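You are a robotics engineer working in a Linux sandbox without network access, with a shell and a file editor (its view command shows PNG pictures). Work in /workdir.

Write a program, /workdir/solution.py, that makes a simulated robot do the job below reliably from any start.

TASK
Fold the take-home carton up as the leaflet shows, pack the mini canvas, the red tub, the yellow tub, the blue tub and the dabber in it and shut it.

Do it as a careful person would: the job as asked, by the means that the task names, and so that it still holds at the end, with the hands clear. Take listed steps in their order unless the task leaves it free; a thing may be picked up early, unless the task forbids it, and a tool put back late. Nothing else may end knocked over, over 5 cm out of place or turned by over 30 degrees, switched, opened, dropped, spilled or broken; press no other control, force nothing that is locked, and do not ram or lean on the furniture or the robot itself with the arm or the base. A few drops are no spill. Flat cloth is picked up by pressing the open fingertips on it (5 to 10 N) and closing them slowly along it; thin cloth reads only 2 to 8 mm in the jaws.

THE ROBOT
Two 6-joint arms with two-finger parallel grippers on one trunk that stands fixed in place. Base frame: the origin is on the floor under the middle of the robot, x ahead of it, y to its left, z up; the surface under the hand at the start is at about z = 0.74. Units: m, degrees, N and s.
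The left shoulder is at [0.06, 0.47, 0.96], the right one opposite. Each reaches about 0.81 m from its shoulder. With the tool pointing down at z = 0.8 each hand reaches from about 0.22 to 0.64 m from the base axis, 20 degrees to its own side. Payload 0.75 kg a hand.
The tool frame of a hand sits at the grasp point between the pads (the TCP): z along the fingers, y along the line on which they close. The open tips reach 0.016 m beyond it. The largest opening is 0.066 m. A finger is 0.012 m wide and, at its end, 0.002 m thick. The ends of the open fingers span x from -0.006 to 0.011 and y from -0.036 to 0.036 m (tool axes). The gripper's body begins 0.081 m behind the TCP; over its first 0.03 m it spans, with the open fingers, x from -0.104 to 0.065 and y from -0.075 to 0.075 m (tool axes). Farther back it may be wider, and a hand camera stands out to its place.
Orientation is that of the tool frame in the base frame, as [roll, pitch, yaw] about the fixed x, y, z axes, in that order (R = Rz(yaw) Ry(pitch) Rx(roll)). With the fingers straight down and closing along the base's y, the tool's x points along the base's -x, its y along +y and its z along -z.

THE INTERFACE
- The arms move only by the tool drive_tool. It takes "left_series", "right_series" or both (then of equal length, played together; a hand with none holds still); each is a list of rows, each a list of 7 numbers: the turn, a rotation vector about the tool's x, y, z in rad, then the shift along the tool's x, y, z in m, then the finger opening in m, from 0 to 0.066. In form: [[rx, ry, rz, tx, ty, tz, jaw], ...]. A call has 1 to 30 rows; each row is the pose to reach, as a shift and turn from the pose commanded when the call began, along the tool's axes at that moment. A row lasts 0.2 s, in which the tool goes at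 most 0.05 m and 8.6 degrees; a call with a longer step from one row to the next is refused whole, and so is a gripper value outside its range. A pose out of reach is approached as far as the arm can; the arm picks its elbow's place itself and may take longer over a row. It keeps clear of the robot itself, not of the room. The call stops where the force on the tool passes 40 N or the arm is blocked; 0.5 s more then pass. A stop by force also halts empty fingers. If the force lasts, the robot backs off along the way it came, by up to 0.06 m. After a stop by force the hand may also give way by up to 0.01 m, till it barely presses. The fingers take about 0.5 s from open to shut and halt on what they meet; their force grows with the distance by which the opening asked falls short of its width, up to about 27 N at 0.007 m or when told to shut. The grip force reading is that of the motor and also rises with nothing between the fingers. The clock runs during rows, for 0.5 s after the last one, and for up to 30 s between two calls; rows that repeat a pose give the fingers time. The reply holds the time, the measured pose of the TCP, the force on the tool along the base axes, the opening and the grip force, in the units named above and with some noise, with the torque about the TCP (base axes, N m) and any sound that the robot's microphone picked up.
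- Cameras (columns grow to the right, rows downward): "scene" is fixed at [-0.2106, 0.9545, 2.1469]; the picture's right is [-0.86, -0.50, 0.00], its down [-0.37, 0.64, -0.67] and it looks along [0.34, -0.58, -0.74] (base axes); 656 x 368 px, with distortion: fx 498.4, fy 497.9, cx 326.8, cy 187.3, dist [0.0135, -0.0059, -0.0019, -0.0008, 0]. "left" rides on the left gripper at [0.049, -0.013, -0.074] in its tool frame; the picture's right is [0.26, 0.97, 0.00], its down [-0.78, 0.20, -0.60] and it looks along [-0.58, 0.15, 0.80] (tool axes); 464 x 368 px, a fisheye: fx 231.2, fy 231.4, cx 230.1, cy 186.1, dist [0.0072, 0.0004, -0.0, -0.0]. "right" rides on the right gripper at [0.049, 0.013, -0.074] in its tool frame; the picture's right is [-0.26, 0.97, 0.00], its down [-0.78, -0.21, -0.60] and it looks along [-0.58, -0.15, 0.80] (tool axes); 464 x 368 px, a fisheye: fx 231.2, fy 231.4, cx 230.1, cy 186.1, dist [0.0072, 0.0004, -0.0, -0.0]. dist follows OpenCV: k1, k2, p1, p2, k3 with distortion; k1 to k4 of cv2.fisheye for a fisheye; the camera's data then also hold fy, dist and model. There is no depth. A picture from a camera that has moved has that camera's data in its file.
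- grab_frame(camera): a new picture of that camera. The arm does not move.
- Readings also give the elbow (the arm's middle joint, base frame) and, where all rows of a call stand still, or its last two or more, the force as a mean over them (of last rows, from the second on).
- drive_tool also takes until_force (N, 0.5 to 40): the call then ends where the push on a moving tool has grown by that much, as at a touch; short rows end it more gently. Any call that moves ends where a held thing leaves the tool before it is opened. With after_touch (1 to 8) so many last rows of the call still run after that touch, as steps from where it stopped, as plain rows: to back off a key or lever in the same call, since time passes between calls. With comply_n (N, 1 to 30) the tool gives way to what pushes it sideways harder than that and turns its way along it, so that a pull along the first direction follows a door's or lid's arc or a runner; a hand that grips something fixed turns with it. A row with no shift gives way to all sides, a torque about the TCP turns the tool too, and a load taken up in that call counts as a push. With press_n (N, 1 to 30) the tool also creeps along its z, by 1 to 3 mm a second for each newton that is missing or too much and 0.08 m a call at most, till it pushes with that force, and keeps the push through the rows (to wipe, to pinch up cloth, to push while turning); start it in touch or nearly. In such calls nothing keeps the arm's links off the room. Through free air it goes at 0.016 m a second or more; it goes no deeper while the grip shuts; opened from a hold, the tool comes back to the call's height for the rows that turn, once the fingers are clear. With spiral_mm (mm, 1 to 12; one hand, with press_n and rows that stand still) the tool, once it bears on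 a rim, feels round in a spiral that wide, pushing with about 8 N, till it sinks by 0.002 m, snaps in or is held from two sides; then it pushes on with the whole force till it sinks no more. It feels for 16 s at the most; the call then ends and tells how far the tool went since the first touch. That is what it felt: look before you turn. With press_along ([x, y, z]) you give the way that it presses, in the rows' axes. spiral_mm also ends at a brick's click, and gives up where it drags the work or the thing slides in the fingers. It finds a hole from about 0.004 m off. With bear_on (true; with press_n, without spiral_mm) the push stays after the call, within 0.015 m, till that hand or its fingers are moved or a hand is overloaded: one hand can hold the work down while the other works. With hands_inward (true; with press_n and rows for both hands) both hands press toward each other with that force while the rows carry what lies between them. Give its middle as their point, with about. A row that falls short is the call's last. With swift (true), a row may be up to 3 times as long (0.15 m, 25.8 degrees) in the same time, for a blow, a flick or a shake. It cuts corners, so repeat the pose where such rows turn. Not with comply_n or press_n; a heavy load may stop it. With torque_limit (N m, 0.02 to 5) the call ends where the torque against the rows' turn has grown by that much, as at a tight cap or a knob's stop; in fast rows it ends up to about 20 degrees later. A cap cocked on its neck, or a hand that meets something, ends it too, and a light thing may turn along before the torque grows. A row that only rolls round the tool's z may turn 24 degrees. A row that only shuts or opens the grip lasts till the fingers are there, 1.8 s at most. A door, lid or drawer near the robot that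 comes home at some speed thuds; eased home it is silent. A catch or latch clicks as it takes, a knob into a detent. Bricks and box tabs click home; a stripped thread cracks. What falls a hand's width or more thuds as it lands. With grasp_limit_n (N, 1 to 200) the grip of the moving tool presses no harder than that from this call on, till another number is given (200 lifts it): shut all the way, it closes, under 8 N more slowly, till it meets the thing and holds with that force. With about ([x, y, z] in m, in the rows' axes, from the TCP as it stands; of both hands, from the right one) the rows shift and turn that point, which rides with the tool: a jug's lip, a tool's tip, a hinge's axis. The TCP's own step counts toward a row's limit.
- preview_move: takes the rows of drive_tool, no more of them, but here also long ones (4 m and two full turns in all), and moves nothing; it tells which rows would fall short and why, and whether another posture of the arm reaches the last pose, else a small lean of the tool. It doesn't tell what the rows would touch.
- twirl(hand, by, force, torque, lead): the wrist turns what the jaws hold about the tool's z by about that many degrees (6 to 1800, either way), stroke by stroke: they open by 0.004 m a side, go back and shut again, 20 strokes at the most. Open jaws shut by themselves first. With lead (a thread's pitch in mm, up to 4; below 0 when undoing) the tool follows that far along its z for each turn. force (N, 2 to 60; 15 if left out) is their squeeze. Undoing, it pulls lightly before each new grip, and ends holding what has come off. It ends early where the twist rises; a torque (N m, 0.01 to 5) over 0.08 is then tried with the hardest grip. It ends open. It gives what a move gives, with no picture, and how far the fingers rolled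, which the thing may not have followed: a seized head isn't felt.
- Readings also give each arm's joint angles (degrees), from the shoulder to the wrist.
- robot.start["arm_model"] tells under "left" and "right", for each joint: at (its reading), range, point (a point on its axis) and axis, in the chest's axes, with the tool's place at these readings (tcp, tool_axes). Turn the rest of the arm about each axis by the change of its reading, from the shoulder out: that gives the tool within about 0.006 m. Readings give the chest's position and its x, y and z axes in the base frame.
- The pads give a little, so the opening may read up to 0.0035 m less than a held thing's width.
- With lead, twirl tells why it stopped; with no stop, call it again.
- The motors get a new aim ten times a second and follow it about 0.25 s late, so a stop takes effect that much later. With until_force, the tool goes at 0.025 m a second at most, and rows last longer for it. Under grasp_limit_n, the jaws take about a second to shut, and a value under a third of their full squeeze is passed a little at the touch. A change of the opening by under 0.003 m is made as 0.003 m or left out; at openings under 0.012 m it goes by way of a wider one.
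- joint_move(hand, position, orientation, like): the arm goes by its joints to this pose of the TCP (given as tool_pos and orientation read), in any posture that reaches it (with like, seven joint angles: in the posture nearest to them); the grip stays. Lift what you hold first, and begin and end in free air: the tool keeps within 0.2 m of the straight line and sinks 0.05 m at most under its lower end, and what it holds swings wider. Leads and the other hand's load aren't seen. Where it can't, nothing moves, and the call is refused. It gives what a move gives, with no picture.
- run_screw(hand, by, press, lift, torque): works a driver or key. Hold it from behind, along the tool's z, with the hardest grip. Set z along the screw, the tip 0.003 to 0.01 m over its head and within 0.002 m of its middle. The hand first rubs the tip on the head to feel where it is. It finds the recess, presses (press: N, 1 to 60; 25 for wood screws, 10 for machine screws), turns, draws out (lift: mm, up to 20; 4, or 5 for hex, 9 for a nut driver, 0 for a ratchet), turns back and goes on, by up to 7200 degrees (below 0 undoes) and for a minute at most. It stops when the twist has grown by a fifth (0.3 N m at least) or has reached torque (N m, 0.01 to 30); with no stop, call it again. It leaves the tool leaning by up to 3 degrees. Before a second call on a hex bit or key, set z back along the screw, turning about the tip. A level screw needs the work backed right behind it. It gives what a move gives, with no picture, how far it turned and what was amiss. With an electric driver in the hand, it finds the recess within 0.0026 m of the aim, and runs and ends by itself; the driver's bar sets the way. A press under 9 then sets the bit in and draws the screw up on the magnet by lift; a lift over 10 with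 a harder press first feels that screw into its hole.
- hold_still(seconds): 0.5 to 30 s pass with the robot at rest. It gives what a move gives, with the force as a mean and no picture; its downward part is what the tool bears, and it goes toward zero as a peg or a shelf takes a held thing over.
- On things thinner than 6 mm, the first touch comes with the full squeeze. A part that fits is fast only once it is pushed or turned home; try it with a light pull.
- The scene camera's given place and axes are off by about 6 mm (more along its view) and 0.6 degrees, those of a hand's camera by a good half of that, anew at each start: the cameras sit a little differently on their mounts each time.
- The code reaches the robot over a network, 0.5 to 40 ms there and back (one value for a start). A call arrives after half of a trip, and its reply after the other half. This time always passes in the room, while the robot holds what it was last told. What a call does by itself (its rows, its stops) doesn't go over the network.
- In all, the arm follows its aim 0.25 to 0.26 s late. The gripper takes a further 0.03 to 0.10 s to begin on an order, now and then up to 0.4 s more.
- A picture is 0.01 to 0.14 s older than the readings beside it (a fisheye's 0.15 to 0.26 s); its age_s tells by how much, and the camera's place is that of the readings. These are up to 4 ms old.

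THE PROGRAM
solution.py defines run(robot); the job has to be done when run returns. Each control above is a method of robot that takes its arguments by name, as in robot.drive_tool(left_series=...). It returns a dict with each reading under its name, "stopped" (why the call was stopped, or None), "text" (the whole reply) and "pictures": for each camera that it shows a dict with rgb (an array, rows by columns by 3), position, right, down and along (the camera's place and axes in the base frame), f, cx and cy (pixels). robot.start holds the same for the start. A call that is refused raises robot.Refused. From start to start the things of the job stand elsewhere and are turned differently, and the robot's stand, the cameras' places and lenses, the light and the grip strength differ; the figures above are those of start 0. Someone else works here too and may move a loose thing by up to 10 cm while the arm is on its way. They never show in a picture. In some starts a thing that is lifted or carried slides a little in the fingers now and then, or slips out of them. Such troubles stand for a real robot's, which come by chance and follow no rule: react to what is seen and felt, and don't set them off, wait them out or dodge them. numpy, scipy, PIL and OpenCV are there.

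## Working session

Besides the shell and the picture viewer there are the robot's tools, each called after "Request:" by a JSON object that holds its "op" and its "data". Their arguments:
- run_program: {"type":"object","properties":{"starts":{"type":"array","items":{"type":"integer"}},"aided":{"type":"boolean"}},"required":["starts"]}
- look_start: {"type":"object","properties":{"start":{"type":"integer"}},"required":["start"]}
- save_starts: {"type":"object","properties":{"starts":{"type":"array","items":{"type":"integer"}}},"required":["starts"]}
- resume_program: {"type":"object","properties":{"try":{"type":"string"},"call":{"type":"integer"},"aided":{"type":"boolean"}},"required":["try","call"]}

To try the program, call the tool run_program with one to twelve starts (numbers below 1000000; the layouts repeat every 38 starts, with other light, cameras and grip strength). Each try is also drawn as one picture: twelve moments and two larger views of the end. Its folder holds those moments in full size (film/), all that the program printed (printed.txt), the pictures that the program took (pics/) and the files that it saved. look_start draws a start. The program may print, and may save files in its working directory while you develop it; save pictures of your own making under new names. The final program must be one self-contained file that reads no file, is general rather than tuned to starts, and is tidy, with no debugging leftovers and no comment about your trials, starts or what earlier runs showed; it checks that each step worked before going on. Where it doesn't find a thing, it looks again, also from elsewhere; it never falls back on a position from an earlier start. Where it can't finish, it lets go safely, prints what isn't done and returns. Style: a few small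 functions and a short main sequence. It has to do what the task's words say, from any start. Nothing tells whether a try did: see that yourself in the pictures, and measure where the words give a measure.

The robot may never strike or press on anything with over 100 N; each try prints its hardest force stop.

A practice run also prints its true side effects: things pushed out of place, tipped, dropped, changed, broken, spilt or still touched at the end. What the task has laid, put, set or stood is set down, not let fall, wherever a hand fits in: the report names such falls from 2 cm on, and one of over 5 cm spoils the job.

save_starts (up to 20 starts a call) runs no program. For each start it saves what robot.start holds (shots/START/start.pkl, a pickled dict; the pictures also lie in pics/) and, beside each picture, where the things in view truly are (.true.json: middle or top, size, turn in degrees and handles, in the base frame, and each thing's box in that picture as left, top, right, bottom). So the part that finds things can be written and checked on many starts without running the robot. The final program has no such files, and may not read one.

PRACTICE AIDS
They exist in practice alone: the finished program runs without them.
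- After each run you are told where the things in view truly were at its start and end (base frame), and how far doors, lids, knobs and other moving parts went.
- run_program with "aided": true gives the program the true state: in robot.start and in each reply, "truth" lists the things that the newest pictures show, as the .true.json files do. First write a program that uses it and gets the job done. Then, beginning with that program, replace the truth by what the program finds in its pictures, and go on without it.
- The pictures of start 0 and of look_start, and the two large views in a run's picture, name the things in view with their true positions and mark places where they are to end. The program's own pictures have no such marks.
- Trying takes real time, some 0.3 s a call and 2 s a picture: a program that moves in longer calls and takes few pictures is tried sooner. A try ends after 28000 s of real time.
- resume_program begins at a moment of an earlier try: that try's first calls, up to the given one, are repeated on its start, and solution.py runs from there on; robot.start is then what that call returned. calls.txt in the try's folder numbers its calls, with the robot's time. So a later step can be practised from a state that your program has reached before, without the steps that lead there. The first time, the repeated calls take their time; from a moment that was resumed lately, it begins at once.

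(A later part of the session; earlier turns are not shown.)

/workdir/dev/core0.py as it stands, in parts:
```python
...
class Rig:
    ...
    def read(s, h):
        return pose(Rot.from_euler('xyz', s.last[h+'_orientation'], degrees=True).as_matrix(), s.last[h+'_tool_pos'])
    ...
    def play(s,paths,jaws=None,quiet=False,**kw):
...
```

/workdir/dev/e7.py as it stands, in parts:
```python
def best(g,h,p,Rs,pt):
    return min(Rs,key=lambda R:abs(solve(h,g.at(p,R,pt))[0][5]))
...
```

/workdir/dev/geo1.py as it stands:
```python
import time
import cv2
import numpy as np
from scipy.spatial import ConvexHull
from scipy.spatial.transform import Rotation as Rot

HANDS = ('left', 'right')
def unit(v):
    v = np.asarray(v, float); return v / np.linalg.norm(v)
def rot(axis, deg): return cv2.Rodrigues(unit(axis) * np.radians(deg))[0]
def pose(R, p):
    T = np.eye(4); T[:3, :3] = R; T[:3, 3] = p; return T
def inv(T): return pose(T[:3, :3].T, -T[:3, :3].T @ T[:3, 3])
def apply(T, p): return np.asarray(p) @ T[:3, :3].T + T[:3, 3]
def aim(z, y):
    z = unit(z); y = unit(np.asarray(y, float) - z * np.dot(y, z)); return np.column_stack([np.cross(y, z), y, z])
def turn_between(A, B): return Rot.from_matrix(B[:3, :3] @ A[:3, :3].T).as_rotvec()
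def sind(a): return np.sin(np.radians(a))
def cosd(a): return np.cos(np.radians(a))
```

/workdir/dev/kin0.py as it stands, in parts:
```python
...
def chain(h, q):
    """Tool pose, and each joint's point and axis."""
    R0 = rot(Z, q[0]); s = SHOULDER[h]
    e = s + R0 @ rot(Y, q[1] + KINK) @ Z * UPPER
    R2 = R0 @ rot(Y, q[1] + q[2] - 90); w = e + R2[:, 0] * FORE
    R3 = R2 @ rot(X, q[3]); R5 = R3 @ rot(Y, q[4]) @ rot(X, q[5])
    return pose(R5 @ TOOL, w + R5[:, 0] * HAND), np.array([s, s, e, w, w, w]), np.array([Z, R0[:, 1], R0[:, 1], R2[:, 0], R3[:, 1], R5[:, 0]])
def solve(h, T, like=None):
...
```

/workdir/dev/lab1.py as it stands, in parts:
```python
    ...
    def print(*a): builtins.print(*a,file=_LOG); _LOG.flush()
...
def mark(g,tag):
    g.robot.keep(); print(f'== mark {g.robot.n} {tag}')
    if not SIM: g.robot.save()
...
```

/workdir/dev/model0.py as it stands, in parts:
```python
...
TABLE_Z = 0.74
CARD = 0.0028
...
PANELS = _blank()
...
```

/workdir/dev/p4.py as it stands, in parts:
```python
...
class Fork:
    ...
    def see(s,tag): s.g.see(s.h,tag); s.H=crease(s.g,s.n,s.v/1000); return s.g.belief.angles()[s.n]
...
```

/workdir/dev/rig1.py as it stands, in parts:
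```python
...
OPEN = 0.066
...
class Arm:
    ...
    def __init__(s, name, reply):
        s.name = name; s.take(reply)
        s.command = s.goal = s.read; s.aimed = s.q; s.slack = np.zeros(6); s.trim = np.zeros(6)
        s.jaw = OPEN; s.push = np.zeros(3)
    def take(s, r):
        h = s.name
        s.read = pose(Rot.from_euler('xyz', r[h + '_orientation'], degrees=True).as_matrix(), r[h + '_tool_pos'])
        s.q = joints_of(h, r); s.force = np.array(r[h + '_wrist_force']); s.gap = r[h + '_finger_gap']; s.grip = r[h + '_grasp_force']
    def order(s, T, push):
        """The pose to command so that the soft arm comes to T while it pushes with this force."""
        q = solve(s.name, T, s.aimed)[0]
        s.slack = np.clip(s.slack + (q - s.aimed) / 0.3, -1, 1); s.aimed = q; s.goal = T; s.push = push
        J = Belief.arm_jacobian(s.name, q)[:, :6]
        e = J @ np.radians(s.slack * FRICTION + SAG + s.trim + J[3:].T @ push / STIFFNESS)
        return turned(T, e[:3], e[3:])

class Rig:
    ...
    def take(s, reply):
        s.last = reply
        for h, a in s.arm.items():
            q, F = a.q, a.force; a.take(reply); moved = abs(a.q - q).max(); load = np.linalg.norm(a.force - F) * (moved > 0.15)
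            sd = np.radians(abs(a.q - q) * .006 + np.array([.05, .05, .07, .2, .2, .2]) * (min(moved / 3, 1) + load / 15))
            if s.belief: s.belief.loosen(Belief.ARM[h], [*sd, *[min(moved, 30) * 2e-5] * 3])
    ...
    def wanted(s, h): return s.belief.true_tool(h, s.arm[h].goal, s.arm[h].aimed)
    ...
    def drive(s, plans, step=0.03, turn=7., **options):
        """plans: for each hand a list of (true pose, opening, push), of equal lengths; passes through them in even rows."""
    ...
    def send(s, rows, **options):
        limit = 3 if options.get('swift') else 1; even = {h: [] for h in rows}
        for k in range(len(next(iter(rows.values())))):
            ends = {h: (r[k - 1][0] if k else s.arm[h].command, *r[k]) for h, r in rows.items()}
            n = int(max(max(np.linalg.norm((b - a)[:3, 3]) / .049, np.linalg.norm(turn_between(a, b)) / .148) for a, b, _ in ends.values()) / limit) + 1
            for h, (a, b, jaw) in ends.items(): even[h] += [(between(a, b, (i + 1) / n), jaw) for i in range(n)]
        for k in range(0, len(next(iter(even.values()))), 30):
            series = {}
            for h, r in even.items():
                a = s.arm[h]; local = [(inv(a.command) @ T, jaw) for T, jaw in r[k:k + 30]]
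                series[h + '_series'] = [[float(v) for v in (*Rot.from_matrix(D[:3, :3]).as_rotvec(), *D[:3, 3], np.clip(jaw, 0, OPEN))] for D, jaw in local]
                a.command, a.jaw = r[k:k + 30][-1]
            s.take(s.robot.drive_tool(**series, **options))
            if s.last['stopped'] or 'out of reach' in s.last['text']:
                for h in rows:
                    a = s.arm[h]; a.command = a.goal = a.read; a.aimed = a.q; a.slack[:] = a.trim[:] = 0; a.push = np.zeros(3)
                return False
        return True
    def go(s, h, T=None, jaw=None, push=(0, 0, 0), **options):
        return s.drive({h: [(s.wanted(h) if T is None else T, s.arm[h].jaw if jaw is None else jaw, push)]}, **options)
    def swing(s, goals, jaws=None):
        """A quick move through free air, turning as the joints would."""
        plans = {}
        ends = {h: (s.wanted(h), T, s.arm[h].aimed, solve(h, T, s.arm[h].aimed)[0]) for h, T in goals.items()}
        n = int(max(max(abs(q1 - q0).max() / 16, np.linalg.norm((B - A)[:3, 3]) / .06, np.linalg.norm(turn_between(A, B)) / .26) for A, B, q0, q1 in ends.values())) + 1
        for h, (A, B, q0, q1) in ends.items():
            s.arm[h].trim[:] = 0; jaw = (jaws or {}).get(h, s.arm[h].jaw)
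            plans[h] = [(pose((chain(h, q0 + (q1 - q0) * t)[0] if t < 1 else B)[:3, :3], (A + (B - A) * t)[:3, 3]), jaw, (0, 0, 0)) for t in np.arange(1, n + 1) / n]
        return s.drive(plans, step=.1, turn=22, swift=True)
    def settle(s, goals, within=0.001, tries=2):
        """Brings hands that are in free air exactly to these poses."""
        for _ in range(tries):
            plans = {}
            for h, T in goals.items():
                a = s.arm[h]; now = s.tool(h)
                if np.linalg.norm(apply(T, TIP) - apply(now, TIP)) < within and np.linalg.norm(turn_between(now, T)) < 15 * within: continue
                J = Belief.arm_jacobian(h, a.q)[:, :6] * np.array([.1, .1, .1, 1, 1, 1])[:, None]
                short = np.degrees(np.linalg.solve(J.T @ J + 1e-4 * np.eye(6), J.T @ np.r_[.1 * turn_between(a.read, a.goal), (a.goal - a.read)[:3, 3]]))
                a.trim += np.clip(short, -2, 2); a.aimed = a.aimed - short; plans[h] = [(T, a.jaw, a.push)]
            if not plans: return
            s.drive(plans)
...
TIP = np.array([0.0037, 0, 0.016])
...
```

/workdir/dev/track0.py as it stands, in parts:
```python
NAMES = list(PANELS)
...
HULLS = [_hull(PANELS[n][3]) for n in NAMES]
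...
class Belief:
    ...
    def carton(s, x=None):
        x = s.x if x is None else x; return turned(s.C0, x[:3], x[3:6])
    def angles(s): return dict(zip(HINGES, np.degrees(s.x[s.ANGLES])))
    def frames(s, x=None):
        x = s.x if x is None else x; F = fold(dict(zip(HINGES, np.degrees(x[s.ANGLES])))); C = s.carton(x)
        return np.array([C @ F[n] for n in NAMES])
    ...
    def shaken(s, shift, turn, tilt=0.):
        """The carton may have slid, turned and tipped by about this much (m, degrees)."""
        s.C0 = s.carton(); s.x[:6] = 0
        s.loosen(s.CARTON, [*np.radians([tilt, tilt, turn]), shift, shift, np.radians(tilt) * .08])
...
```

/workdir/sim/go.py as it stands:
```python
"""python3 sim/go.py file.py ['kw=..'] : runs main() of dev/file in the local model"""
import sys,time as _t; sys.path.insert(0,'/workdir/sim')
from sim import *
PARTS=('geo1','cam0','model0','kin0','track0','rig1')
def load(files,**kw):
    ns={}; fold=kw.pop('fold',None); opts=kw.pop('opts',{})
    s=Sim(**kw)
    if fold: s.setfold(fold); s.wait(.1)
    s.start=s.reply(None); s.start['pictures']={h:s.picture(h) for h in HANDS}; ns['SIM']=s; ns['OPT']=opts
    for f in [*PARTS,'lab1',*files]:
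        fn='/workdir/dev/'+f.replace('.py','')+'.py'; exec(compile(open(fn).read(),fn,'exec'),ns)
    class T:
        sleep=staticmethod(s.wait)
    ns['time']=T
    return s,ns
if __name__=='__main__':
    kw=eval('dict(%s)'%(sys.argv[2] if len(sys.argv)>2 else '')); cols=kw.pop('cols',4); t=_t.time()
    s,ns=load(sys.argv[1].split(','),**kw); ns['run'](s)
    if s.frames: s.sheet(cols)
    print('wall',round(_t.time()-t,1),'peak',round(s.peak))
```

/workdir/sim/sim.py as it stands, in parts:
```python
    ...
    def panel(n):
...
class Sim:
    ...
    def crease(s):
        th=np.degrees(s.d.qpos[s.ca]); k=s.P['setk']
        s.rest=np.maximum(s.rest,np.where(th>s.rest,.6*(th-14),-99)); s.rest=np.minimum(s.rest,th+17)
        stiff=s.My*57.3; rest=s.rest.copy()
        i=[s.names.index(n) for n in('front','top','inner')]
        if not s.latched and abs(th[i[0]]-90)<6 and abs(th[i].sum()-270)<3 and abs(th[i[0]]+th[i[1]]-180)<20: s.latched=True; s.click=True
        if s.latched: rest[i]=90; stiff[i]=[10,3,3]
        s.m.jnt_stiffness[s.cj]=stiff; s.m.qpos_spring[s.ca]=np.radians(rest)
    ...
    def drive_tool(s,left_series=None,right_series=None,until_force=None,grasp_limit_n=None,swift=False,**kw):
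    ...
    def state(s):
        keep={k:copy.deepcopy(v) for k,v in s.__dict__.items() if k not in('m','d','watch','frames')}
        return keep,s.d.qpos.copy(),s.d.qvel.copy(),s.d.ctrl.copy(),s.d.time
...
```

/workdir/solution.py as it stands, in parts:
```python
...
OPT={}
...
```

```bash
cd /workdir; cat > dev/act1.py <<'EOF'
BULK = np.array([(0, y, -92, 23) for y in (-56, -28, 0, 28, 56)] + [(-76, 0, -120, 33), (-35, 0, -120, 33), (42, -10, -88, 24), (42, 10, -88, 24), (0, 0, -160, 36), (0, 0, -200, 40)]) / 1000
CREASE_STIFFNESS = 9.
PARK = {h: pose(aim(-Z, Y), [0.33, 0.33 * k, 0.93]) for h, k in (('left', 1), ('right', -1))}

def other(h): return HANDS[h == 'left']
def raised(T, mm): return pose(T[:3, :3], T[:3, 3] + Z * mm / 1000)
def rest_after(angle): return 0.6 * (angle - 14)

def comfort(h, T):
    """How many degrees the arm has left to its nearest limit at this pose."""
    q = solve(h, T)[0]
    return min(70 - q[1], (q[2] - 25) / 2, q[4] - 12, 126 - q[4], (175 - abs(q[3])) / 2, (175 - abs(q[5])) / 2)

def room(T, panels, beside=()):
    """The least distance in mm from the gripper's body to the table, the robot's stand, the carton and the other gripper."""
    c = apply(T, BULK[:, :3]); gaps = [c[:, 2] - TABLE_Z, np.maximum(c[:, 0] - 0.19, c[:, 2] - 0.85)]
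    for F, (m, k) in zip(panels, HULLS):
        p = apply(inv(F), c); gaps.append(np.hypot(np.clip((p[:, :2] @ m.T - k).max(1), 0, None), p[:, 2]))
    gaps += [(np.linalg.norm(c[:, None] - apply(B, BULK[:, :3]), axis=2) - BULK[:, 3]).min(1) for B in beside]
    return 1000 * (np.min(gaps, 0) - BULK[:, 3]).min()

class Stance:
    """A hand astride a crease. Places are in mm: x outward from the crease, y along it, z up from the parent panel."""
    def __init__(s, rig, hand, name, along, lean, side):
        s.rig, s.hand, s.name, s.along, s.lean, s.side = rig, hand, name, along, lean, side
    def locate(s, panels=None):
        parent, point, axis, _ = PANELS[s.name]; out = np.cross(Z, axis)
        F = (s.rig.belief.frames() if panels is None else panels)[NAMES.index(parent)]
        s.frame = F @ pose(np.column_stack([out, np.cross(Z, out), Z]), point + abs(axis) * s.along / 1000 + Z * CARD / 2)
        return s
    def row(s, finger, tilt, x, z, gap, push=(0, 0, 0), y=0., jaw=None):
        """Puts the inner (-1) or outer (1) fingertip at a place; tilt leans the wrist inward."""
        R = rot(Y, -tilt) @ rot(X, s.lean) @ aim(-Z, s.side * X)
        corner = TIP + [-0.0049 * np.clip(R[2, 0] * 12, -1, 1), finger * s.side * gap / 2000, 0]
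        return s.frame @ pose(R, np.array([x, y, z]) / 1000 - R @ corner), max(0, gap if jaw is None else jaw) / 1000, s.frame[:3, :3] @ push
    def look(s, tag=''):
        s.rig.see(s.hand, tag); s.locate(); return s.rig.belief.angles()[s.name]
    def approach(s, row, height=70):
        s.rig.travel({s.hand: raised(row[0], height)}, {s.hand: row[1]})

def choose(rig, name, path, hands, alongs, leans=(-28, -14, 0, 14, 28), beside=(), cost=0.15):
    """The stance in which this path leaves the arm the most play."""
    panels = rig.belief.frames(); best = -np.inf, None
    for hand, along, lean, side in itertools.product(hands, alongs, leans, (1, -1)):
        stance = Stance(rig, hand, name, along, lean, side).locate(panels); poses = [r[0] for r in path(stance)]
        score = min(15, *(comfort(hand, T) for T in poses)) - cost * abs(lean)
        if score > best[0]: score = min(score, *(room(T, panels, beside) / 2 - cost * abs(lean) for T in poses))
        score -= abs(solve(hand, poses[0])[0] - rig.arm[hand].q).max() / 100
        if score > best[0]: best = score, stance
    st = best[1]; print(f' stance {name} {st.hand} along {st.along} lean {st.lean} side {st.side} score {best[0]:.1f}')
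    return st

def rim(length, angle):
    """The outer corner of a flap's free edge."""
    return np.array([length * cosd(angle) + 1.4 * sind(angle), length * sind(angle) - 1.4 - 1.4 * cosd(angle)])

def pry_path(st, length, start, top, press=13., inside=7):
    """One fingertip bears on the parent panel; the other takes the flap's edge round as the hand rolls."""
    level = -2.7 if start < 6 else -1.; edge = rim(length, start) + [inside, 0]
    overlap = edge[1] * cosd(level) - edge[0] * sind(level)
    def at(angle, push, spare, lift=0.):
        edge = rim(length, angle) + [inside, 0]; gap = np.sqrt(edge @ edge - overlap ** 2)
        tilt = np.degrees(np.arctan2(edge[1], edge[0]) - np.arctan2(overlap, gap)); gap -= 0.092 * overlap
        return st.row(-1, tilt, -inside, lift, min(66, gap + max(spare, 0)), (0, 0, -push), jaw=min(66, gap + spare))
    rest = max(start, rest_after(top) - 4)
    return ([at(start, 0, 7, 5), at(start, 0, 7, 2), at(start, press * .6, 7), at(start, press * .8, -9), at(start, press * .8, -9)]
            + [at(start + (top - start) * t, press, -9) for t in np.linspace(0, 1, int((top - start) / 6) + 2)[1:] ** 1.25]
            + [at(top, press, -9), at((top + rest) / 2, press * .6, -2), at(rest, 3, 2), at(rest, 0, 6, 5), at(rest, 0, 12, 7)])

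def pry(rig, name, length, hands, alongs, goal=26):
    """Lifts a flap off the table with one hand until it stays up at this angle."""
    angle = rig.belief.angles()[name]
    st = choose(rig, name, lambda s: pry_path(s, length, 0, 45)[2::8] + pry_path(s, length, 20, 66)[-5:-4], hands, alongs)
    st.approach(pry_path(st, length, angle, 45)[0], 40); angle = st.look('high')
    for _ in range(5):
        if angle > goal: return True
        top = min(angle + 46, 70); first = pry_path(st, length, angle, top)[0]
        rig.drive({st.hand: [first]}); angle = st.look('low')
        rows = pry_path(st, length, angle, top)
        rig.settle({st.hand: rows[0][0]}, 0.0015, 1)
        if OPT.get('log'):
            for part in (rows[1:5], rows[5:8], rows[8:-4], rows[-4:]):
                ok = rig.drive({st.hand: part}, grasp_limit_n=11); rig.state('pry', st.hand)
                if not ok: break
        else: ok = rig.drive({st.hand: rows[1:]}, grasp_limit_n=11)
        if not ok: rig.drive({st.hand: rows[-1:]})
        angle = st.look('pried'); rig.state('pried', st.hand)
    return angle > goal

class Holder:
    """The other hand's fingertips, pressing the carton down on the table."""
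    def __init__(s, rig, hand, name, inside, alongs, beside, force=17.):
        s.rig, s.hand, s.inside, s.force = rig, hand, inside, force; best = None
        s.stance = choose(rig, name, lambda st: [st.row(1, 0, -inside, 0, 0)], [hand], alongs, (-42, -30, -18, 18, 30, 42), beside, 0.05)
    def row(s, height=0., force=0.): return s.stance.row(1, 0, -s.inside, height, 0, (0, 0, -force))
    def press(s):
        s.stance.approach(s.row()); s.stance.look('hold')
        s.rig.drive({s.hand: [s.row(35), s.row(8), s.row(0, 3), s.row(0, s.force)]}, grasp_limit_n=200)
    def lift(s): s.rig.drive({s.hand: [s.row(0, 3), s.row(10), s.row(70)]})

def lay_path(st, length, start, top, overlap=11, gap=40):
    """The outer finger takes a raised flap by its edge, over the top and down."""
    rows = []
    for angle in [start, *np.linspace(start, top, int((top - start) / 10) + 2), top, (top + 110) / 2, 110, rest_after(top) - 6]:
        back = len(rows) > 3 and angle < done; done = top if back else angle
        x, z = rim(length, angle) - [0, overlap] if angle < 90 else rim(length - overlap, angle)
        lever = np.interp(angle, [70, 100], [length, length - overlap])
        across = CREASE_STIFFNESS * max(0, angle - max(start, rest_after(done))) / lever
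        down = 0 if back else np.interp(angle, [25, 60, 90, 130, 160], [6, 3, 2, 3, 0])
        rows.append(st.row(1, 0, x, z, gap, (-across * sind(angle) - down * cosd(angle), 0, across * cosd(angle) - down * sind(angle))))
    x, z = rim(length, start) - [0, overlap]
    return [st.row(1, 0, x + 7, z, gap)] + rows[1:] + [st.row(1, 0, 14, length + 14, gap)]

def run_rows(rig, hand, rows, tag, every=4, **options):
    for k in range(0, len(rows), every if OPT.get('log') else 99):
        ok = rig.drive({hand: rows[k:k + (every if OPT.get('log') else 99)]}, **options); rig.state(tag, hand, other(hand))
        if not ok: return False
    return True

def lay(rig, name, length, hand, alongs, hold_at, top=160):
    """Folds a raised flap right over, so that it springs back to upright."""
    angle = rig.belief.angles()[name]; path = lambda s: lay_path(s, length, angle, top)
    st = choose(rig, name, lambda s: path(s)[::5], [hand], alongs, (-28, -18, 18, 28))
    holder = Holder(rig, other(hand), name, *hold_at, [r[0] for r in path(st)[::5]])
    st.approach(path(st)[0], 40); holder.press(); angle = st.look('lay')
    rig.drive({hand: path(st)[:1]}); rig.settle({hand: path(st)[0][0]}, 0.002, 1)
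    run_rows(rig, hand, path(st)[1:], 'lay')
    holder.lift(); angle = st.look('laid'); rig.state('laid', hand)
    return angle

def ear_path(st, end, wall, radius=34, height=25):
    """The inner finger walks an ear round its crease, then the jaws press it flat on the side wall."""
    rows = []; lean_out = height / np.tan(np.radians(wall))
    def at(angle, gap, force=1., z=height):
        f = force * CREASE_STIFFNESS * 0.23 * (0.4 * angle + 8.5) / radius
        x, y = -radius * sind(angle) + 5 * cosd(angle), radius * cosd(angle) + 6 * sind(angle)
        return st.row(-1, 0, x + lean_out + 3, z, gap, (-f * cosd(angle), -f * sind(angle) * end, 0), y * end)
    shut = st.row(1, 0, lean_out + 3, height, 7, y=-radius * end * 0.9, jaw=0)
    return ([at(-14, 60, 0)] + [at(a, 60) for a in range(0, 136, 15)] + [at(150, 35), shut, shut]
            + [at(150, 40, .7), at(120, 60, .3), at(85, 60, 0), at(80, 60, 0, 60)])

def fold_ears(rig, kind, hand):
    holder = None
    for k in 'LR':
        side = 'side' + k; along = 93.3 * (1 if kind == 'bear' else -1); end = np.sign(along) * (1 if k == 'R' else -1)
        path = lambda s: ear_path(s, end, rig.belief.angles()[side])
        st = choose(rig, side, lambda s: path(s)[:12:3] + path(s)[12:13], [hand], [along], (-28, -18, 0, 18, 28))
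        st.approach(path(st)[0], 40)
        if not holder: holder = Holder(rig, other(hand), 'sideL', 91, [-np.sign(along) * 50], [r[0] for r in path(st)[:13:3]]); holder.press()
        st.look('ear'); rig.drive({hand: path(st)[:1]}); rig.settle({hand: path(st)[0][0]}, 0.002, 1)
        run_rows(rig, hand, path(st)[1:], kind + k, grasp_limit_n=16); st.look('eared'); rig.state('eared', hand); mark(rig, kind + k)
    holder.lift()

def slide(rig, x, y, yaw):
    """Drags the carton over the table under two fingertips."""
    C = rig.belief.carton(); move = pose(rot(Z, yaw), [x, y, TABLE_Z]) @ inv(C)
    st = choose(rig, 'back', lambda s: [s.row(1, 0, 0, 0, 66), (move @ s.row(1, 0, 0, 0, 66)[0],)], HANDS, [0, -50])
    st.approach(st.row(1, 0, 0, 0, 66), 40); st.look('slide')
    move = pose(rot(Z, yaw), [x, y, TABLE_Z]) @ inv(rig.belief.carton())
    T, jaw, _ = st.row(1, 0, 0, 0, 66); down = -5 * Z
    rig.drive({st.hand: [(raised(T, 6), jaw, 0 * Z), (T, jaw, down), (move @ T, jaw, down), (move @ T, jaw, down), (raised(move @ T, 8), jaw, 0 * Z), (raised(move @ T, 50), jaw, 0 * Z)]}, step=0.02, turn=5)
    rig.belief.C0 = move @ rig.belief.carton(); rig.belief.x[:6] = 0; rig.belief.shaken(0.008, 4); st.look('slid'); rig.state('slid', st.hand)
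EOF
python3 - <<'EOF'
r=open('/workdir/dev/rig1.py').read()
r=r.replace("""            s.take(s.robot.drive_tool(**series, **options))
            if s.last['stopped'] or 'out of reach' in s.last['text']:
                for h in rows:
                    a = s.arm[h]; a.command = a.goal = a.read; a.aimed = a.q; a.slack[:] = a.trim[:] = 0; a.push = np.zeros(3)
                return False
        return True
""","""            s.take(s.robot.drive_tool(**series, **options))
            if s.last['stopped']:
                for h, a in s.arm.items():
                    if h in rows or np.linalg.norm(a.force) < 12 < np.linalg.norm(a.push): a.restart()
                return False
        return True
    def travel(s, goals, jaws=None, height=0.83):
        \"\"\"Up, across and down through free air.\"\"\"
        for h in HANDS:
            near = h not in goals and any(room(s.wanted(h), [], [T]) < 40 for T in goals.values())
            if near and not s.arm[h].push.any(): goals = {**goals, h: PARK[h]}
        def above(T): return raised(T, max(0, height - apply(T, TIP)[2]) * 1000)
        starts = {h: s.wanted(h) for h in goals}
        far = any(np.linalg.norm((T - starts[h])[:2, 3]) > 0.02 or np.linalg.norm(turn_between(T, starts[h])) > 0.6 for h, T in goals.items())
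        s.swing(*([{h: above(T) for h, T in starts.items()}, {h: above(T) for h, T in goals.items()}] if far else []), goals, jaws=jaws)
""")
r=r.replace("""    def order(s, T, push):""","""    def restart(s):
        s.command = s.goal = s.read; s.aimed = s.q; s.slack = np.zeros(6); s.trim = np.zeros(6); s.push = np.zeros(3)
    def order(s, T, push):""")
r=r.replace("""        s.command = s.goal = s.read; s.aimed = s.q; s.slack = np.zeros(6); s.trim = np.zeros(6)
        s.jaw = OPEN; s.push = np.zeros(3)""","""        s.jaw = OPEN; s.restart()""")
a=r.index("    def swing("); b=r.index("    def settle(")
r=r[:a]+'''    def swing(s, *stops, jaws=None):
        """Quick moves through free air, turning as the joints would."""
        plans = {h: [] for h in stops[0]}; last = {h: s.wanted(h) for h in plans}
        for k, goals in enumerate(stops):
            ends = {h: (last[h], T, solve(h, last[h])[0], solve(h, T)[0]) for h, T in goals.items()}; last = goals
            n = int(np.ceil(max(max(abs(q1 - q0).max() / 18, np.linalg.norm((B - A)[:3, 3]) / .07, np.linalg.norm(turn_between(A, B)) / .3) for A, B, q0, q1 in ends.values()) - 0.05))
            for h, (A, B, q0, q1) in ends.items():
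                s.arm[h].trim[:] = 0; jaw = (jaws or {}).get(h, s.arm[h].jaw) if k or len(stops) == 1 else s.arm[h].jaw
                plans[h] += [(pose((chain(h, q0 + (q1 - q0) * t)[0] if t < 1 else B)[:3, :3], (A + (B - A) * t)[:3, 3]), jaw, (0, 0, 0)) for t in np.arange(1, n + 1) / max(n, 1)]
        return not any(plans.values()) or s.drive(plans, step=.1, turn=22, swift=True)
'''+r[b:]
open('/workdir/dev/rig1.py','w').write(r)
g=open('/workdir/dev/geo1.py').read()
open('/workdir/dev/geo1.py','w').write("import itertools\n"+g)
EOF
cat > dev/f5.py <<'EOF'
def main(g):
    OPT['log']=1
    for n in ('sideL','sideR'):
        pry(g,n,48.5,['right'],[-50,-25]); mark(g,'pried')
        lay(g,n,48.5,'right',[-50],(91,[50,70])); mark(g,'laid')
    fold_ears(g,'fear','right'); fold_ears(g,'bear','left')
EOF
python3 sim/go.py act1,f5 "C=(.38,-.08,0),off=1,edge=.22,cols=8" | cut -c1-230
```

```text
 stance sideL right along -25 lean 0 side 1 score -5.5
 see right high 0.97 err [ 0.2 -1.3  1.6] [ 2.6  3.6 -1. ] off by [ 0.2  0.1 -0.2]
 see right low 0.96 err [ 0.2 -1.2  1.6] [ 2.2  3.7 -1.1] off by [ 0.1  0.2 -0. ]
#6 pry t=5.4 | r [-115 -26  2] e[-2 -1 0] F[-4 -6 19] gap 49.2/10 | | [0.381, -0.08, 0.742] 0 0
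       r:p>sideL[11,-1,0] r:m>base[-9,2,-13] 
#7 pry t=6.5 | r [-115 -26  7] e[-2 -1 -0] F[-3 -5 20] gap 48.5/9 | sideL=12 | [0.381, -0.08, 0.742] 0 0
       r:p>sideL[11,0,0] r:m>base[-9,2,-14] 
#8 pry t=8.2 | r [-109 -27  18] e[-2 -0 -1] F[-3 -4 17] gap 42.8/0 | sideL=7 | [0.382, -0.079, 0.742] 0 0
       r:m>base[1,1,-12] 
#9 pry t=9.9 | r [-120 -28  16] e[-0 -1 1] F[2 5 -8] gap 66.0/0 | sideL=7 | [0.383, -0.079, 0.741] 0 0
        
 see right pried 0.96 err [-0.1 -1.3  1.1] [ 2.6  2.8 -2.4] off by [ 0.1  0.1 -0.2]
#10 pried t=10.1 | r [-120 -27  16] e[-0 -1 1] F[2 5 -8] gap 66.0/0 | sideL=7 | [0.383, -0.079, 0.741] 0 0
        
 see right low 0.96 err [ 0.1 -1.2  1.2] [ 2.1  4.3 -1.3] off by [ 0.1  0.1 -0.1]
#13 pry t=12.6 | r [-113 -27  2] e[-0 -1 -0] F[-4 -5 18] gap 50.8/11 | sideL=8 | [0.384, -0.079, 0.742] 0 0
       r:p>sideL[12,0,-1] r:m>base[-10,1,-11] 
#14 pry t=13.7 | r [-113 -27  8] e[-1 -1 -0] F[-3 -5 20] gap 49.7/11 | sideL=21 | [0.384, -0.079, 0.741] 0 0
       r:p>sideL[13,2,-2] r:m>base[-11,0,-12] 
#15 pry t=15.4 | r [-110 -25  19] e[-1 -1 -0] F[-3 -4 18] gap 45.3/10 | sideL=46 | [0.387, -0.078, 0.742] 1 0
       r:p>sideL[15,1,-6] r:m>sideL[-13,1,-7] 
#16 pry t=17.5 | r [-123 -25  16] e[-0 -1 1] F[3 5 -8] gap 66.0/0 | sideL=19 | [0.388, -0.078, 0.741] 1 0
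        
 see right pried 0.93 err [-0.2 -1.4  1.4] [ 2.3  2.1 -2.1] off by [-0.1  0.2 -0.1]
#17 pried t=17.7 | r [-123 -26  16] e[-0 -1 1] F[3 5 -8] gap 66.0/0 | sideL=19 | [0.388, -0.078, 0.741] 1 0
        
 see right low 0.93 err [-0.  -1.3  1.6] [ 1.9  3.3 -1.2] off by [-0.   0.2 -0.1]
#20 pry t=20.1 | r [-114 -28  2] e[-1 -2 -0] F[-4 -5 18] gap 44.0/5 | sideL=22 | [0.391, -0.077, 0.742] 1 0
       r:p>sideL[6,0,-2] r:m>base[-2,1,-7] r:m>sideL[-2,0,-3] 
#21 pry t=21.2 | r [-114 -27  7] e[-1 -1 -0] F[-3 -5 19] gap 43.3/6 | sideL=34 | [0.391, -0.077, 0.741] 1 0
       r:p>sideL[8,-1,-2] r:m>base[-6,3,-12] 
#22 pry t=22.9 | r [-108 -27  18] e[-2 -1 -0] F[-3 -4 18] gap 41.4/11 | sideL=64 | [0.391, -0.077, 0.742] 1 0
       r:p>sideL[13,1,-10] r:m>sideL[-11,1,-4] 
#23 pry t=25.0 | r [-121 -27  13] e[-0 -1 1] F[3 5 -8] gap 63.2/0 | sideL=30 | [0.393, -0.077, 0.741] 1 0
        
 see right pried 0.94 err [ 0.  -1.4  1.1] [ 2.1  2.7 -2.2] off by [-0.1  0.1 -0.6]
#24 pried t=25.3 | r [-121 -27  13] e[-0 -1 1] F[3 5 -8] gap 63.2/0 | sideL=30 | [0.393, -0.077, 0.741] 1 0
        
== mark 24 pried
 stance sideL right along -50 lean -18 side 1 score -1.0
 stance sideL left along 70 lean 18 side 1 score 13.3
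 see left hold 0.96 err [-0.1 -0.4 -0.5] [ 1.2 -0.4 -1.4] off by [-0.1 -0.3 -0.5]
 see right lay 0.87 err [-0.9 -1.2  0.8] [ 3.6 -0.2 -0.4] off by [0.1 0.  0.1]
#31 lay t=35.5 | r [-99 -47 31] e[0 -1 -1] F[-6 1 -8] gap 40.8/3 | l [-3 68 4] e[-1 2 -1] F[-5 8 27] gap 0.0/17 | sideL=55 | [0.394, -0.077, 0.742] 1 0
       l:p>base[1,-2,-13] l:m>base[1,-2,-10] r:p>sideL[6,1,0] 
#32 lay t=36.8 | r [-81 -45 44] e[6 -3 3] F[-14 -5 13] gap 41.2/4 | l [-10 66  4] e[0 2 -1] F[-3 6 25] gap 0.0/17 | sideL=81 | [0.407, -0.074, 0.742] 5 0
       l:p>base[1,-2,-14] l:m>base[1,-2,-11] r:p>sideL[9,2,-7] 
#33 lay t=38.1 | r [-83 -49 22] e[-3 -6 -10] F[-10 -2  9] gap 40.9/3 | l [-20 65  3] e[1 2 -1] F[-3 6 26] gap 0.0/17 | sideL=76 | [0.42, -0.071, 0.741] 7 0
       l:p>base[2,-5,-18] l:m>base[2,-4,-14] r:p>sideL[9,-3,-8] 
#34 lay t=39.4 | r [-90 -50  5] e[-12 -7 -12] F[-13 -6 20] gap 40.3/1 | l [-25 65  4] e[2 2 -1] F[-2 5 25] gap 0.0/17 | sideL=68 | [0.427, -0.069, 0.741] 9 0
       l:p>base[1,-2,-11] l:m>base[1,-1,-9] r:p>sideL[6,-1,-2] r:m>base[4,3,-11] 
#35 lay t=40.7 | r [-127 -36  67] e[-1 0 -0] F[5 6 -8] gap 40.0/0 | l [-25 64  4] e[2 1 -1] F[-2 5 24] gap 0.0/17 | sideL=44 | [0.428, -0.069, 0.741] 9 0
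       l:p>base[1,-4,-18] l:m>base[1,-4,-15] 
 see right laid 0.94 err [-0.4 -1.4  1. ] [ 1.4  3.  -1.7] off by [-0.2  0.3 -0.5]
#37 laid t=42.2 | r [-127 -34  66] e[-1 -0 -0] F[5 6 -8] gap 40.0/0 | sideL=44 | [0.428, -0.069, 0.741] 9 0
        
== mark 37 laid
 stance sideR right along -50 lean 28 side -1 score -5.4
 see right high 0.95 err [-1.1 -1.2  0.1] [ 1.1  0.7 -4.1] off by [-0.   0.2 -0.1]
 see right low 0.92 err [-1.1 -1.2  0.2] [ 0.8  0.7 -4.4] off by [-0.1  0.4 -0.3]
#43 pry t=47.5 | r [115 -43  4] e[2 2 0] F[7 3 3] gap 49.8/11 | sideL=44 | [0.428, -0.069, 0.742] 9 0
       r:p>base[10,0,-9] r:m>sideR[-12,0,0] qr[28, 65, 43, 31, 67, -81] 
#44 pry t=48.6 | r [114 -44  9] e[3 2 -0] F[9 4 4] gap 49.0/11 | sideL=44 sideR=13 | [0.428, -0.069, 0.742] 9 0
       r:p>base[10,1,-11] r:m>sideR[-13,-2,0] 
#45 pry t=50.3 | r [108 -45 19] e[2 1 -2] F[13 7 1] gap 42.9/0 | sideL=44 sideR=7 | [0.426, -0.069, 0.742] 9 0
       r:p>base[-3,-2,-9] qr[34, 44, 93, 104, 12, -172] 
#46 pry t=52.2 | r [123 -44 23] e[2 3 4] F[-6 -3 5] gap 66.0/0 | sideL=44 sideR=7 | [0.424, -0.069, 0.741] 9 0
        
 see right pried 0.92 err [-1.  -1.6  1. ] [ 0.5  2.1 -2.9] off by [-0.2  0.3 -0.1]
#47 pried t=52.4 | r [123 -43 23] e[2 3 4] F[-6 -3 5] gap 66.0/0 | sideL=44 sideR=7 | [0.424, -0.069, 0.741] 9 0
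        
 see right low 0.92 err [-1.  -1.6  0.7] [ 0.8  1.6 -3.9] off by [-0.2  0.3 -0.2]
#51 pry t=55.6 | r [116 -45  4] e[0 -1 -0] F[5 3 5] gap 47.6/7 | sideL=44 sideR=10 | [0.421, -0.069, 0.742] 8 0
       r:p>base[3,0,-5] r:p>sideR[3,0,-5] r:m>sideR[-7,-1,0] 
#52 pry t=56.7 | r [115 -45  9] e[1 -1 -1] F[7 3 6] gap 47.0/6 | sideL=44 sideR=21 | [0.421, -0.069, 0.741] 8 0
       r:p>base[7,2,-13] r:m>sideR[-8,-2,0] 
   !! None ['right hand out of reach: row 5 joint 5 at its end [  34.   45.   97.  108.   10. -175.]']
#53 pry t=58.1 | r [114 -47 22] e[4 -0 1] F[-7 -4 6] gap 42.7/0 | sideL=44 sideR=19 | [0.417, -0.067, 0.742] 8 0
        
#54 pry t=60.2 | r [144 -34 41] e[23 12 25] F[-5 -2 4] gap 66.0/0 | sideL=44 sideR=19 | [0.418, -0.067, 0.741] 8 0
        
 see right pried 0.93 err [-1.3 -1.5  0.3] [ 1.5  0.7 -2.9] off by [-0.1 -0.   0.9]
#55 pried t=60.4 | r [145 -35 43] e[23 12 25] F[-5 -2 4] gap 66.0/0 | sideL=44 sideR=19 | [0.418, -0.067, 0.741] 8 0
        
   !! None ['right hand out of reach: row 2 joint 1 at its end [ 28.  70.  28.  33.  77. -76.]']
 see right low 0.93 err [-1.4 -1.5  0.2] [ 1.5  0.7 -3. ] off by [-0.1  0.2  0.9]
#59 pry t=63.4 | r [127 -35 21] e[16 11 16] F[6 3 -5] gap 42.8/0 | sideL=44 sideR=19 | [0.418, -0.067, 0.741] 8 0
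        
#60 pry t=64.5 | r [117 -38 18] e[8 8 8] F[7 4 -6] gap 41.9/0 | sideL=44 sideR=19 | [0.418, -0.067, 0.741] 8 0
        
   !! None ['right hand out of reach: row 5 joint 5 at its end [  35.   42.   96.  108.   10. -178.]']
#61 pry t=66.0 | r [110 -40 27] e[8 7 8] F[-7 -4 5] gap 38.6/0 | sideL=44 sideR=19 | [0.418, -0.067, 0.741] 8 0
        
#62 pry t=68.1 | r [151 -19 56] e[36 26 41] F[-4 -2 3] gap 63.3/0 | sideL=44 sideR=19 | [0.418, -0.067, 0.741] 8 0
        qr[29, 66, 34, 34, 70, -84] 
 see right pried 0.94 err [-1.5 -1.5  0.1] [ 1.7  0.2 -2.5] off by [ 0.  -0.6  1.3]
#63 pried t=68.3 | r [151 -20 56] e[36 26 41] F[-4 -2 3] gap 63.3/0 | sideL=44 sideR=19 | [0.418, -0.067, 0.741] 8 0
        qr[29, 66, 34, 34, 70, -84] 
   !! None ['right hand out of reach: row 1 joint 1 at its end [ 28.  72.  23.  33.  76. -80.]']
 see right low 0.93 err [-1.5 -1.4  0.2] [ 1.7  0.1 -2.6] off by [-0.  -0.5  1.3]
#67 pry t=71.1 | r [141 -30 33] e[30 15 28] F[6 3 -5] gap 42.7/0 | sideL=44 sideR=19 | [0.418, -0.067, 0.741] 8 0
        
#68 pry t=72.2 | r [129 -32 31] e[19 13 21] F[7 4 -6] gap 41.8/0 | sideL=44 sideR=19 | [0.418, -0.067, 0.741] 8 0
        
   !! None ['right hand out of reach: row 5 joint 5 at its end [  34.   42.   96.  102.   12. -175.]']
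#69 pry t=73.7 | r [117 -38 38] e[16 8 19] F[-7 -4 5] gap 38.6/0 | sideL=44 sideR=19 | [0.418, -0.067, 0.741] 8 0
        
#70 pry t=75.8 | r [167 -14 76] e[51 30 61] F[-5 -2 3] gap 63.3/0 | sideL=44 sideR=19 | [0.418, -0.067, 0.741] 8 0
        qr[28, 65, 32, 36, 67, -88] 
 see right pried 0.93 err [-1.5 -1.4  0.1] [ 1.8  0.3 -2.3] off by [ 0.1 -0.7  1.4]
#71 pried t=76.0 | r [167 -14 76] e[51 30 61] F[-5 -2 3] gap 63.3/0 | sideL=44 sideR=19 | [0.418, -0.067, 0.741] 8 0
        qr[28, 65, 32, 36, 67, -88] 
   !! None ['right hand out of reach: row 1 joint 1 at its end [ 28.  70.  23.  35.  73. -84.]']
 see right low 0.93 err [-1.5 -1.4  0.1] [ 1.8  0.4 -2.5] off by [ 0.1 -0.7  1.3]
#75 pry t=78.8 | r [155 -20 52] e[43 24 47] F[6 3 -5] gap 42.7/0 | sideL=44 sideR=19 | [0.418, -0.067, 0.741] 8 0
        
#76 pry t=79.9 | r [142 -24 49] e[32 20 39] F[7 4 -6] gap 41.8/0 | sideL=44 sideR=19 | [0.418, -0.067, 0.741] 8 0
        
   !! None ['right hand out of reach: row 5 joint 5 at its end [  33.   42.   94.  102.   15. -176.]']
#77 pry t=81.3 | r [129 -30 57] e[28 15 37] F[-7 -4 5] gap 38.5/0 | sideL=44 sideR=19 | [0.418, -0.067, 0.741] 8 0
        
#78 pry t=83.4 | r [186 -6 103] e[69 37 87] F[-4 -2 3] gap 63.2/0 | sideL=44 sideR=19 | [0.418, -0.067, 0.741] 8 0
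        qr[28, 69, 22, 37, 69, -87] 
 see right pried 0.93 err [-1.4 -1.4 -0.1] [ 1.8  0.7 -2.1] off by [ 0.  -0.4  1.7]
#79 pried t=83.6 | r [186 -6 103] e[69 37 87] F[-4 -2 3] gap 63.2/0 | sideL=44 sideR=19 | [0.418, -0.067, 0.741] 8 0
        qr[28, 69, 22, 37, 69, -87] 
== mark 79 pried
 stance sideR right along -50 lean 28 side -1 score 3.4
 stance sideR left along 70 lean -18 side -1 score 14.0
   !! None ['right hand out of reach: row 1 too far']
 see left hold 0.96 err [ 0.  -0.7 -0.5] [ 1.  -0.6 -1.2] off by [-0.9 -0.5 -0.3]
 see right lay 0.92 err [-1.4 -1.5 -0.1] [ 1.8  0.7 -2.1] off by [ 0.1 -0.4  1.7]
   !! None ['right hand out of reach: row 1 too far']
#87 lay t=89.3 | r [138 -3 116] e[30 40 88] F[6 3 -4] gap 40.0/0 | l [-1 68 4] e[-2 2 -0] F[-5 9 27] gap 0.0/17 | sideL=44 sideR=19 | [0.418, -0.067, 0.742] 8 0
       l:p>base[2,-3,-15] l:m>base[2,-3,-11] 
#88 lay t=90.6 | r [96 -5 112] e[17 38 70] F[6 4 -5] gap 40.0/0 | l [-1 68 4] e[-1 2 -0] F[-5 9 27] gap 0.0/17 | sideL=44 sideR=19 | [0.418, -0.067, 0.741] 8 0
       l:p>base[1,-2,-14] l:m>base[1,-2,-10] 
#89 lay t=91.9 | r [66 -10 77] e[12 34 40] F[6 4 -6] gap 40.0/0 | l [-1 68 4] e[-1 2 -0] F[-4 8 27] gap 0.0/17 | sideL=44 sideR=19 | [0.418, -0.067, 0.742] 8 0
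       l:p>base[2,-3,-15] l:m>base[2,-3,-12] 
#90 lay t=93.2 | r [65 -15 53] e[27 29 35] F[-2 -1 4] gap 40.0/0 | l [-1 67 4] e[-1 2 -0] F[-4 8 26] gap 0.0/17 | sideL=44 sideR=19 | [0.418, -0.067, 0.741] 8 0
       l:p>base[2,-3,-15] l:m>base[2,-3,-12] 
#91 lay t=94.5 | r [135 -24 132] e[52 19 90] F[-5 -3 3] gap 40.0/0 | l [-1 67 4] e[-1 2 -0] F[-4 7 26] gap 0.0/17 | sideL=44 sideR=19 | [0.418, -0.067, 0.741] 8 0
       l:p>base[1,-3,-15] l:m>base[1,-2,-11] 
#92 lay t=95.2 | r [132 -27 161] e[44 16 92] F[4 3 -4] gap 40.0/0 | l [-1 67 4] e[-1 2 -0] F[-4 7 26] gap 0.0/17 | sideL=44 sideR=19 | [0.418, -0.067, 0.741] 8 0
       l:p>base[2,-3,-16] l:m>base[2,-3,-12] 
 see right laid 0.95 err [-1.3 -1.4  0.3] [ 1.4  1.7 -2.7] off by [-0.2  0.5  0.8]
#94 laid t=97.0 | r [132 -26 160] e[43 15 92] F[4 3 -4] gap 40.0/0 | sideL=44 sideR=19 | [0.418, -0.067, 0.742] 8 0
        
== mark 94 laid
 stance sideL right along -93.3 lean 0 side 1 score 1.6
 stance sideL left along 50.0 lean 18 side 1 score 14.0
 see left hold 0.95 err [ 0.1 -0.8 -0.5] [ 0.4 -0.8 -1.3] off by [-1.3 -0.8 -0.3]
 see right ear 0.94 err [-0.3 -1.3  1.4] [ 2.4  3.7 -0.1] off by [-0.1  0.3 -0. ]
#102 fearL t=104.7 | r [-60 -102  60] e[67 16 30] F[-5 -4 7] gap 60.0/0 | l [-4 47 4] e[-4 1 -0] F[-5 9 27] gap 0.0/17 | sideL=44 sideR=19 | [0.418, -0.067, 0.742] 8 0
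       l:p>base[1,-2,-13] l:m>base[1,-2,-9] 
#103 fearL t=106.0 | r [-60 -63 68] e[53 23 39] F[-5 -4 6] gap 60.0/0 | l [-4 46 4] e[-4 1 -0] F[-4 8 26] gap 0.0/17 | sideL=44 sideR=19 | [0.418, -0.067, 0.742] 8 0
       l:p>base[1,-3,-15] l:m>base[1,-2,-10] 
#104 fearL t=107.3 | r [-63 -42 70] e[51 16 41] F[-5 -4 6] gap 0.0/16 | l [-4 46 4] e[-4 1 -0] F[-4 8 26] gap 0.0/17 | sideL=44 sideR=19 | [0.418, -0.067, 0.742] 8 0
       l:p>base[1,-2,-13] l:m>base[1,-2,-9] 
#105 fearL t=108.6 | r [-54 -86 62] e[60 12 33] F[6 4 -8] gap 60.0/0 | l [-4 46 4] e[-4 1 -0] F[-4 7 26] gap 0.0/17 | sideL=44 sideR=19 | [0.418, -0.067, 0.742] 8 0
       l:p>base[1,-2,-16] l:m>base[1,-2,-11] 
#106 fearL t=109.5 | r [-61 -94 98] e[53 8 34] F[7 5 -8] gap 60.0/0 | l [-4 46 4] e[-3 0 -0] F[-3 7 26] gap 0.0/17 | sideL=44 sideR=19 | [0.418, -0.067, 0.742] 8 0
       l:p>base[1,-2,-14] l:m>base[1,-2,-9] 
 see right eared 0.88 err [-0.3 -1.4  1.3] [ 2.3  4.1 -0.3] off by [-0.2  0.4 -0.4]
#107 eared t=109.7 | r [-61 -94 98] e[53 7 34] F[7 5 -8] gap 60.0/0 | sideL=44 sideR=19 | [0.418, -0.067, 0.742] 8 0
       l:p>base[1,-2,-15] l:m>base[1,-2,-10] 
== mark 107 fearL
 stance sideR right along -93.3 lean 0 side -1 score -7.9
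   !! None ['right hand out of reach: row 6 too far']
 see right ear 0.97 err [-0.9 -1.4  0.6] [ 2.8  2.2 -1. ] off by [-0.2  0.5  0.2]
#112 fearR t=114.4 | r [94 -106  91] e[-87 13 63] F[6 3 -6] gap 60.0/0 | l [-4 45 4] e[-3 -0 -0] F[-3 6 25] gap 0.0/17 | sideL=44 sideR=19 | [0.418, -0.067, 0.742] 8 0
       l:p>base[1,-2,-16] l:m>base[1,-2,-11] 
#113 fearR t=115.7 | r [75 -71 96] e[-92 16 68] F[-1 -0 -3] gap 60.0/0 | l [-4 45 4] e[-3 -0 -0] F[-3 6 25] gap 0.0/17 | sideL=44 sideR=19 | [0.418, -0.067, 0.742] 8 0
       l:p>base[1,-2,-15] l:m>base[1,-2,-10] 
#114 fearR t=117.0 | r [84 -57 109] e[-84  2 80] F[-5 -3 4] gap 0.0/16 | l [-4 45 4] e[-3 -0 -0] F[-3 6 25] gap 0.0/17 | sideL=44 sideR=19 | [0.418, -0.067, 0.742] 8 0
       l:p>base[1,-2,-15] l:m>base[1,-2,-11] 
#115 fearR t=118.3 | r [89 -103  92] e[-78 -4 64] F[7 3 -6] gap 60.0/0 | l [-3 45 4] e[-3 -1 -0] F[-3 5 25] gap 0.0/17 | sideL=44 sideR=19 | [0.418, -0.067, 0.742] 8 0
       l:p>base[1,-3,-16] l:m>base[1,-3,-12] 
#116 fearR t=119.2 | r [84 -109 142] e[-85 -7 78] F[7 4 -5] gap 60.0/0 | l [-3 45 4] e[-3 -1 -0] F[-3 5 25] gap 0.0/17 | sideL=44 sideR=19 | [0.418, -0.067, 0.742] 8 0
       l:p>base[1,-2,-15] l:m>base[1,-2,-11] 
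 see right eared 0.97 err [-0.8 -1.4  0.8] [ 3.   2.8 -1. ] off by [-0.1  0.3 -0.2]
#117 eared t=119.5 | r [84 -109 142] e[-85 -7 78] F[7 4 -5] gap 60.0/0 | sideL=44 sideR=19 | [0.418, -0.067, 0.742] 8 0
       l:p>base[1,-2,-15] l:m>base[1,-2,-11] 
== mark 117 fearR
 stance sideL left along 93.3 lean 0 side 1 score 1.1
 stance sideL right along -50.0 lean -18 side 1 score 13.9
 see right hold 0.97 err [-0.5 -1.5  1. ] [ 1.3  2.6 -1.4] off by [-0.3  0.3 -0.4]
 see left ear 0.94 err [ 0.2 -0.5 -0.6] [ 1.   0.2 -0.7] off by [ 0.1 -0.5  0.5]
#125 bearL t=131.6 | l [-161 116  28] e[2 2 1] F[-4 6 6] gap 59.9/0 | r [-103 -31  15] e[-98 -6 10] F[-3 -5 7] gap 0.0/17 | sideL=41 sideR=19 | [0.431, -0.085, 0.742] -2 0
       l:m>bearL[1,-1,-1] r:m>sideL[-1,0,-2] {('left:fingerp', 'platform'): np.float64(1.5)}
#126 bearL t=132.9 | l [-164  88  28] e[-2 3 0] F[-4 9 6] gap 59.9/0 | r [-105 -29  15] e[-94 -18 10] F[-2 -5 7] gap 0.0/17 | sideL=38 sideR=19 | [0.438, -0.1, 0.742] -8 0
       l:m>sideL[2,-5,-2] r:m>sideL[0,2,-3] 
#127 bearL t=134.2 | l [-154  71  27] e[0 0 -0] F[-3 4 4] gap 0.0/16 | r [-107 -19  15] e[-94 -15 10] F[-2 -5 7] gap 0.0/17 | sideL=36 sideR=19 | [0.439, -0.107, 0.744] -6 2
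       r:m>sideL[-1,2,-4] 
#128 bearL t=135.5 | l [-163 111  27] e[1 2 -1] F[3 -5 -6] gap 60.0/0 | r [-107 -17  16] e[-94 -14 10] F[-1 -5 7] gap 0.0/17 | sideL=36 sideR=19 | [0.439, -0.108, 0.743] -6 1
       r:m>sideL[-1,1,-4] 
#129 bearL t=136.4 | l [-164 114  62] e[1 2 -1] F[3 -5 -6] gap 60.0/0 | r [-107 -17  16] e[-93 -14 10] F[-1 -5 7] gap 0.0/17 | sideL=36 sideR=19 | [0.439, -0.108, 0.742] -6 1
       r:m>sideL[-1,1,-4] 
 see left eared 0.92 err [-0.2 -0.2 -0.1] [ 0.1 -1.  -2. ] off by [-0.2 -0.4 -0.3]
#130 eared t=136.6 | l [-165 114  61] e[1 2 -1] F[3 -5 -6] gap 60.0/0 | sideL=36 sideR=19 | [0.439, -0.108, 0.742] -6 1
       r:m>sideL[-1,1,-4] 
== mark 130 bearL
 stance sideR left along 93.3 lean 0 side -1 score -7.5
   !! None ['left hand out of reach: row 4 too far']
 see left ear 0.97 err [-0.2  0.  -0. ] [ 0.6 -0.6 -1.8] off by [-0.4 -0.1 -0.6]
#135 bearR t=140.9 | l [-122 119  32] e[-298  -3  4] F[1 -1 -4] gap 60.0/0 | r [-107 -17  16] e[-93 -14 10] F[-1 -4 6] gap 0.0/17 | sideL=37 sideR=19 | [0.439, -0.108, 0.742] -6 0
       r:m>sideL[-1,0,-3] 
#136 bearR t=142.2 | l [-123  81  43] e[-286  -9  15] F[-3 5 3] gap 60.0/0 | r [-106 -17  16] e[-93 -14 11] F[-1 -4 6] gap 0.0/17 | sideL=38 sideR=19 | [0.439, -0.108, 0.742] -6 0
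       l:fisheye>right:housing[0,-1,1] r:m>sideL[-1,0,-3] {('left:fisheye', 'right:housing'): np.float64(8.0)}
#137 bearR t=143.5 | l [-111  70  38] e[-275  7  10] F[-2 5 2] gap 0.0/16 | r [-105 -17  16] e[-92 -14 11] F[-1 -4 6] gap 0.0/17 | sideL=40 sideR=19 | [0.439, -0.108, 0.742] -6 0
       l:fisheye>right:housing[0,-2,1] r:m>sideL[-1,0,-2] {('left:fisheye', 'right:housing'): np.float64(7.3)}
#138 bearR t=144.8 | l [-124 107  33] e[-287  1  5] F[4 -4 -6] gap 60.0/0 | r [-105 -18  16] e[-92 -15 11] F[-1 -4 6] gap 0.0/17 | sideL=40 sideR=19 | [0.438, -0.108, 0.742] -7 0
       r:m>sideL[-1,0,-1] {('left:fisheye', 'right:housing'): np.float64(2.2)}
#139 bearR t=145.7 | l [-122 106  80] e[-286  -2  17] F[0 -1 -6] gap 60.0/0 | r [-105 -18  16] e[-92 -15 11] F[-1 -4 6] gap 0.0/17 | sideL=40 sideR=19 | [0.438, -0.108, 0.742] -7 0
       r:m>sideL[-1,0,-1] 
 see left eared 0.96 err [-0.  -0.2 -0.7] [ 1.6 -0.  -1.4] off by [-0.2 -0.5 -0.2]
#140 eared t=146.0 | l [-121 107  80] e[-286  -2  17] F[0 -1 -6] gap 60.0/0 | sideL=40 sideR=19 | [0.438, -0.108, 0.742] -7 0
       r:m>sideL[-1,0,-1] 
== mark 140 bearR
== mark 141 end
wall 43.2 peak 27
```

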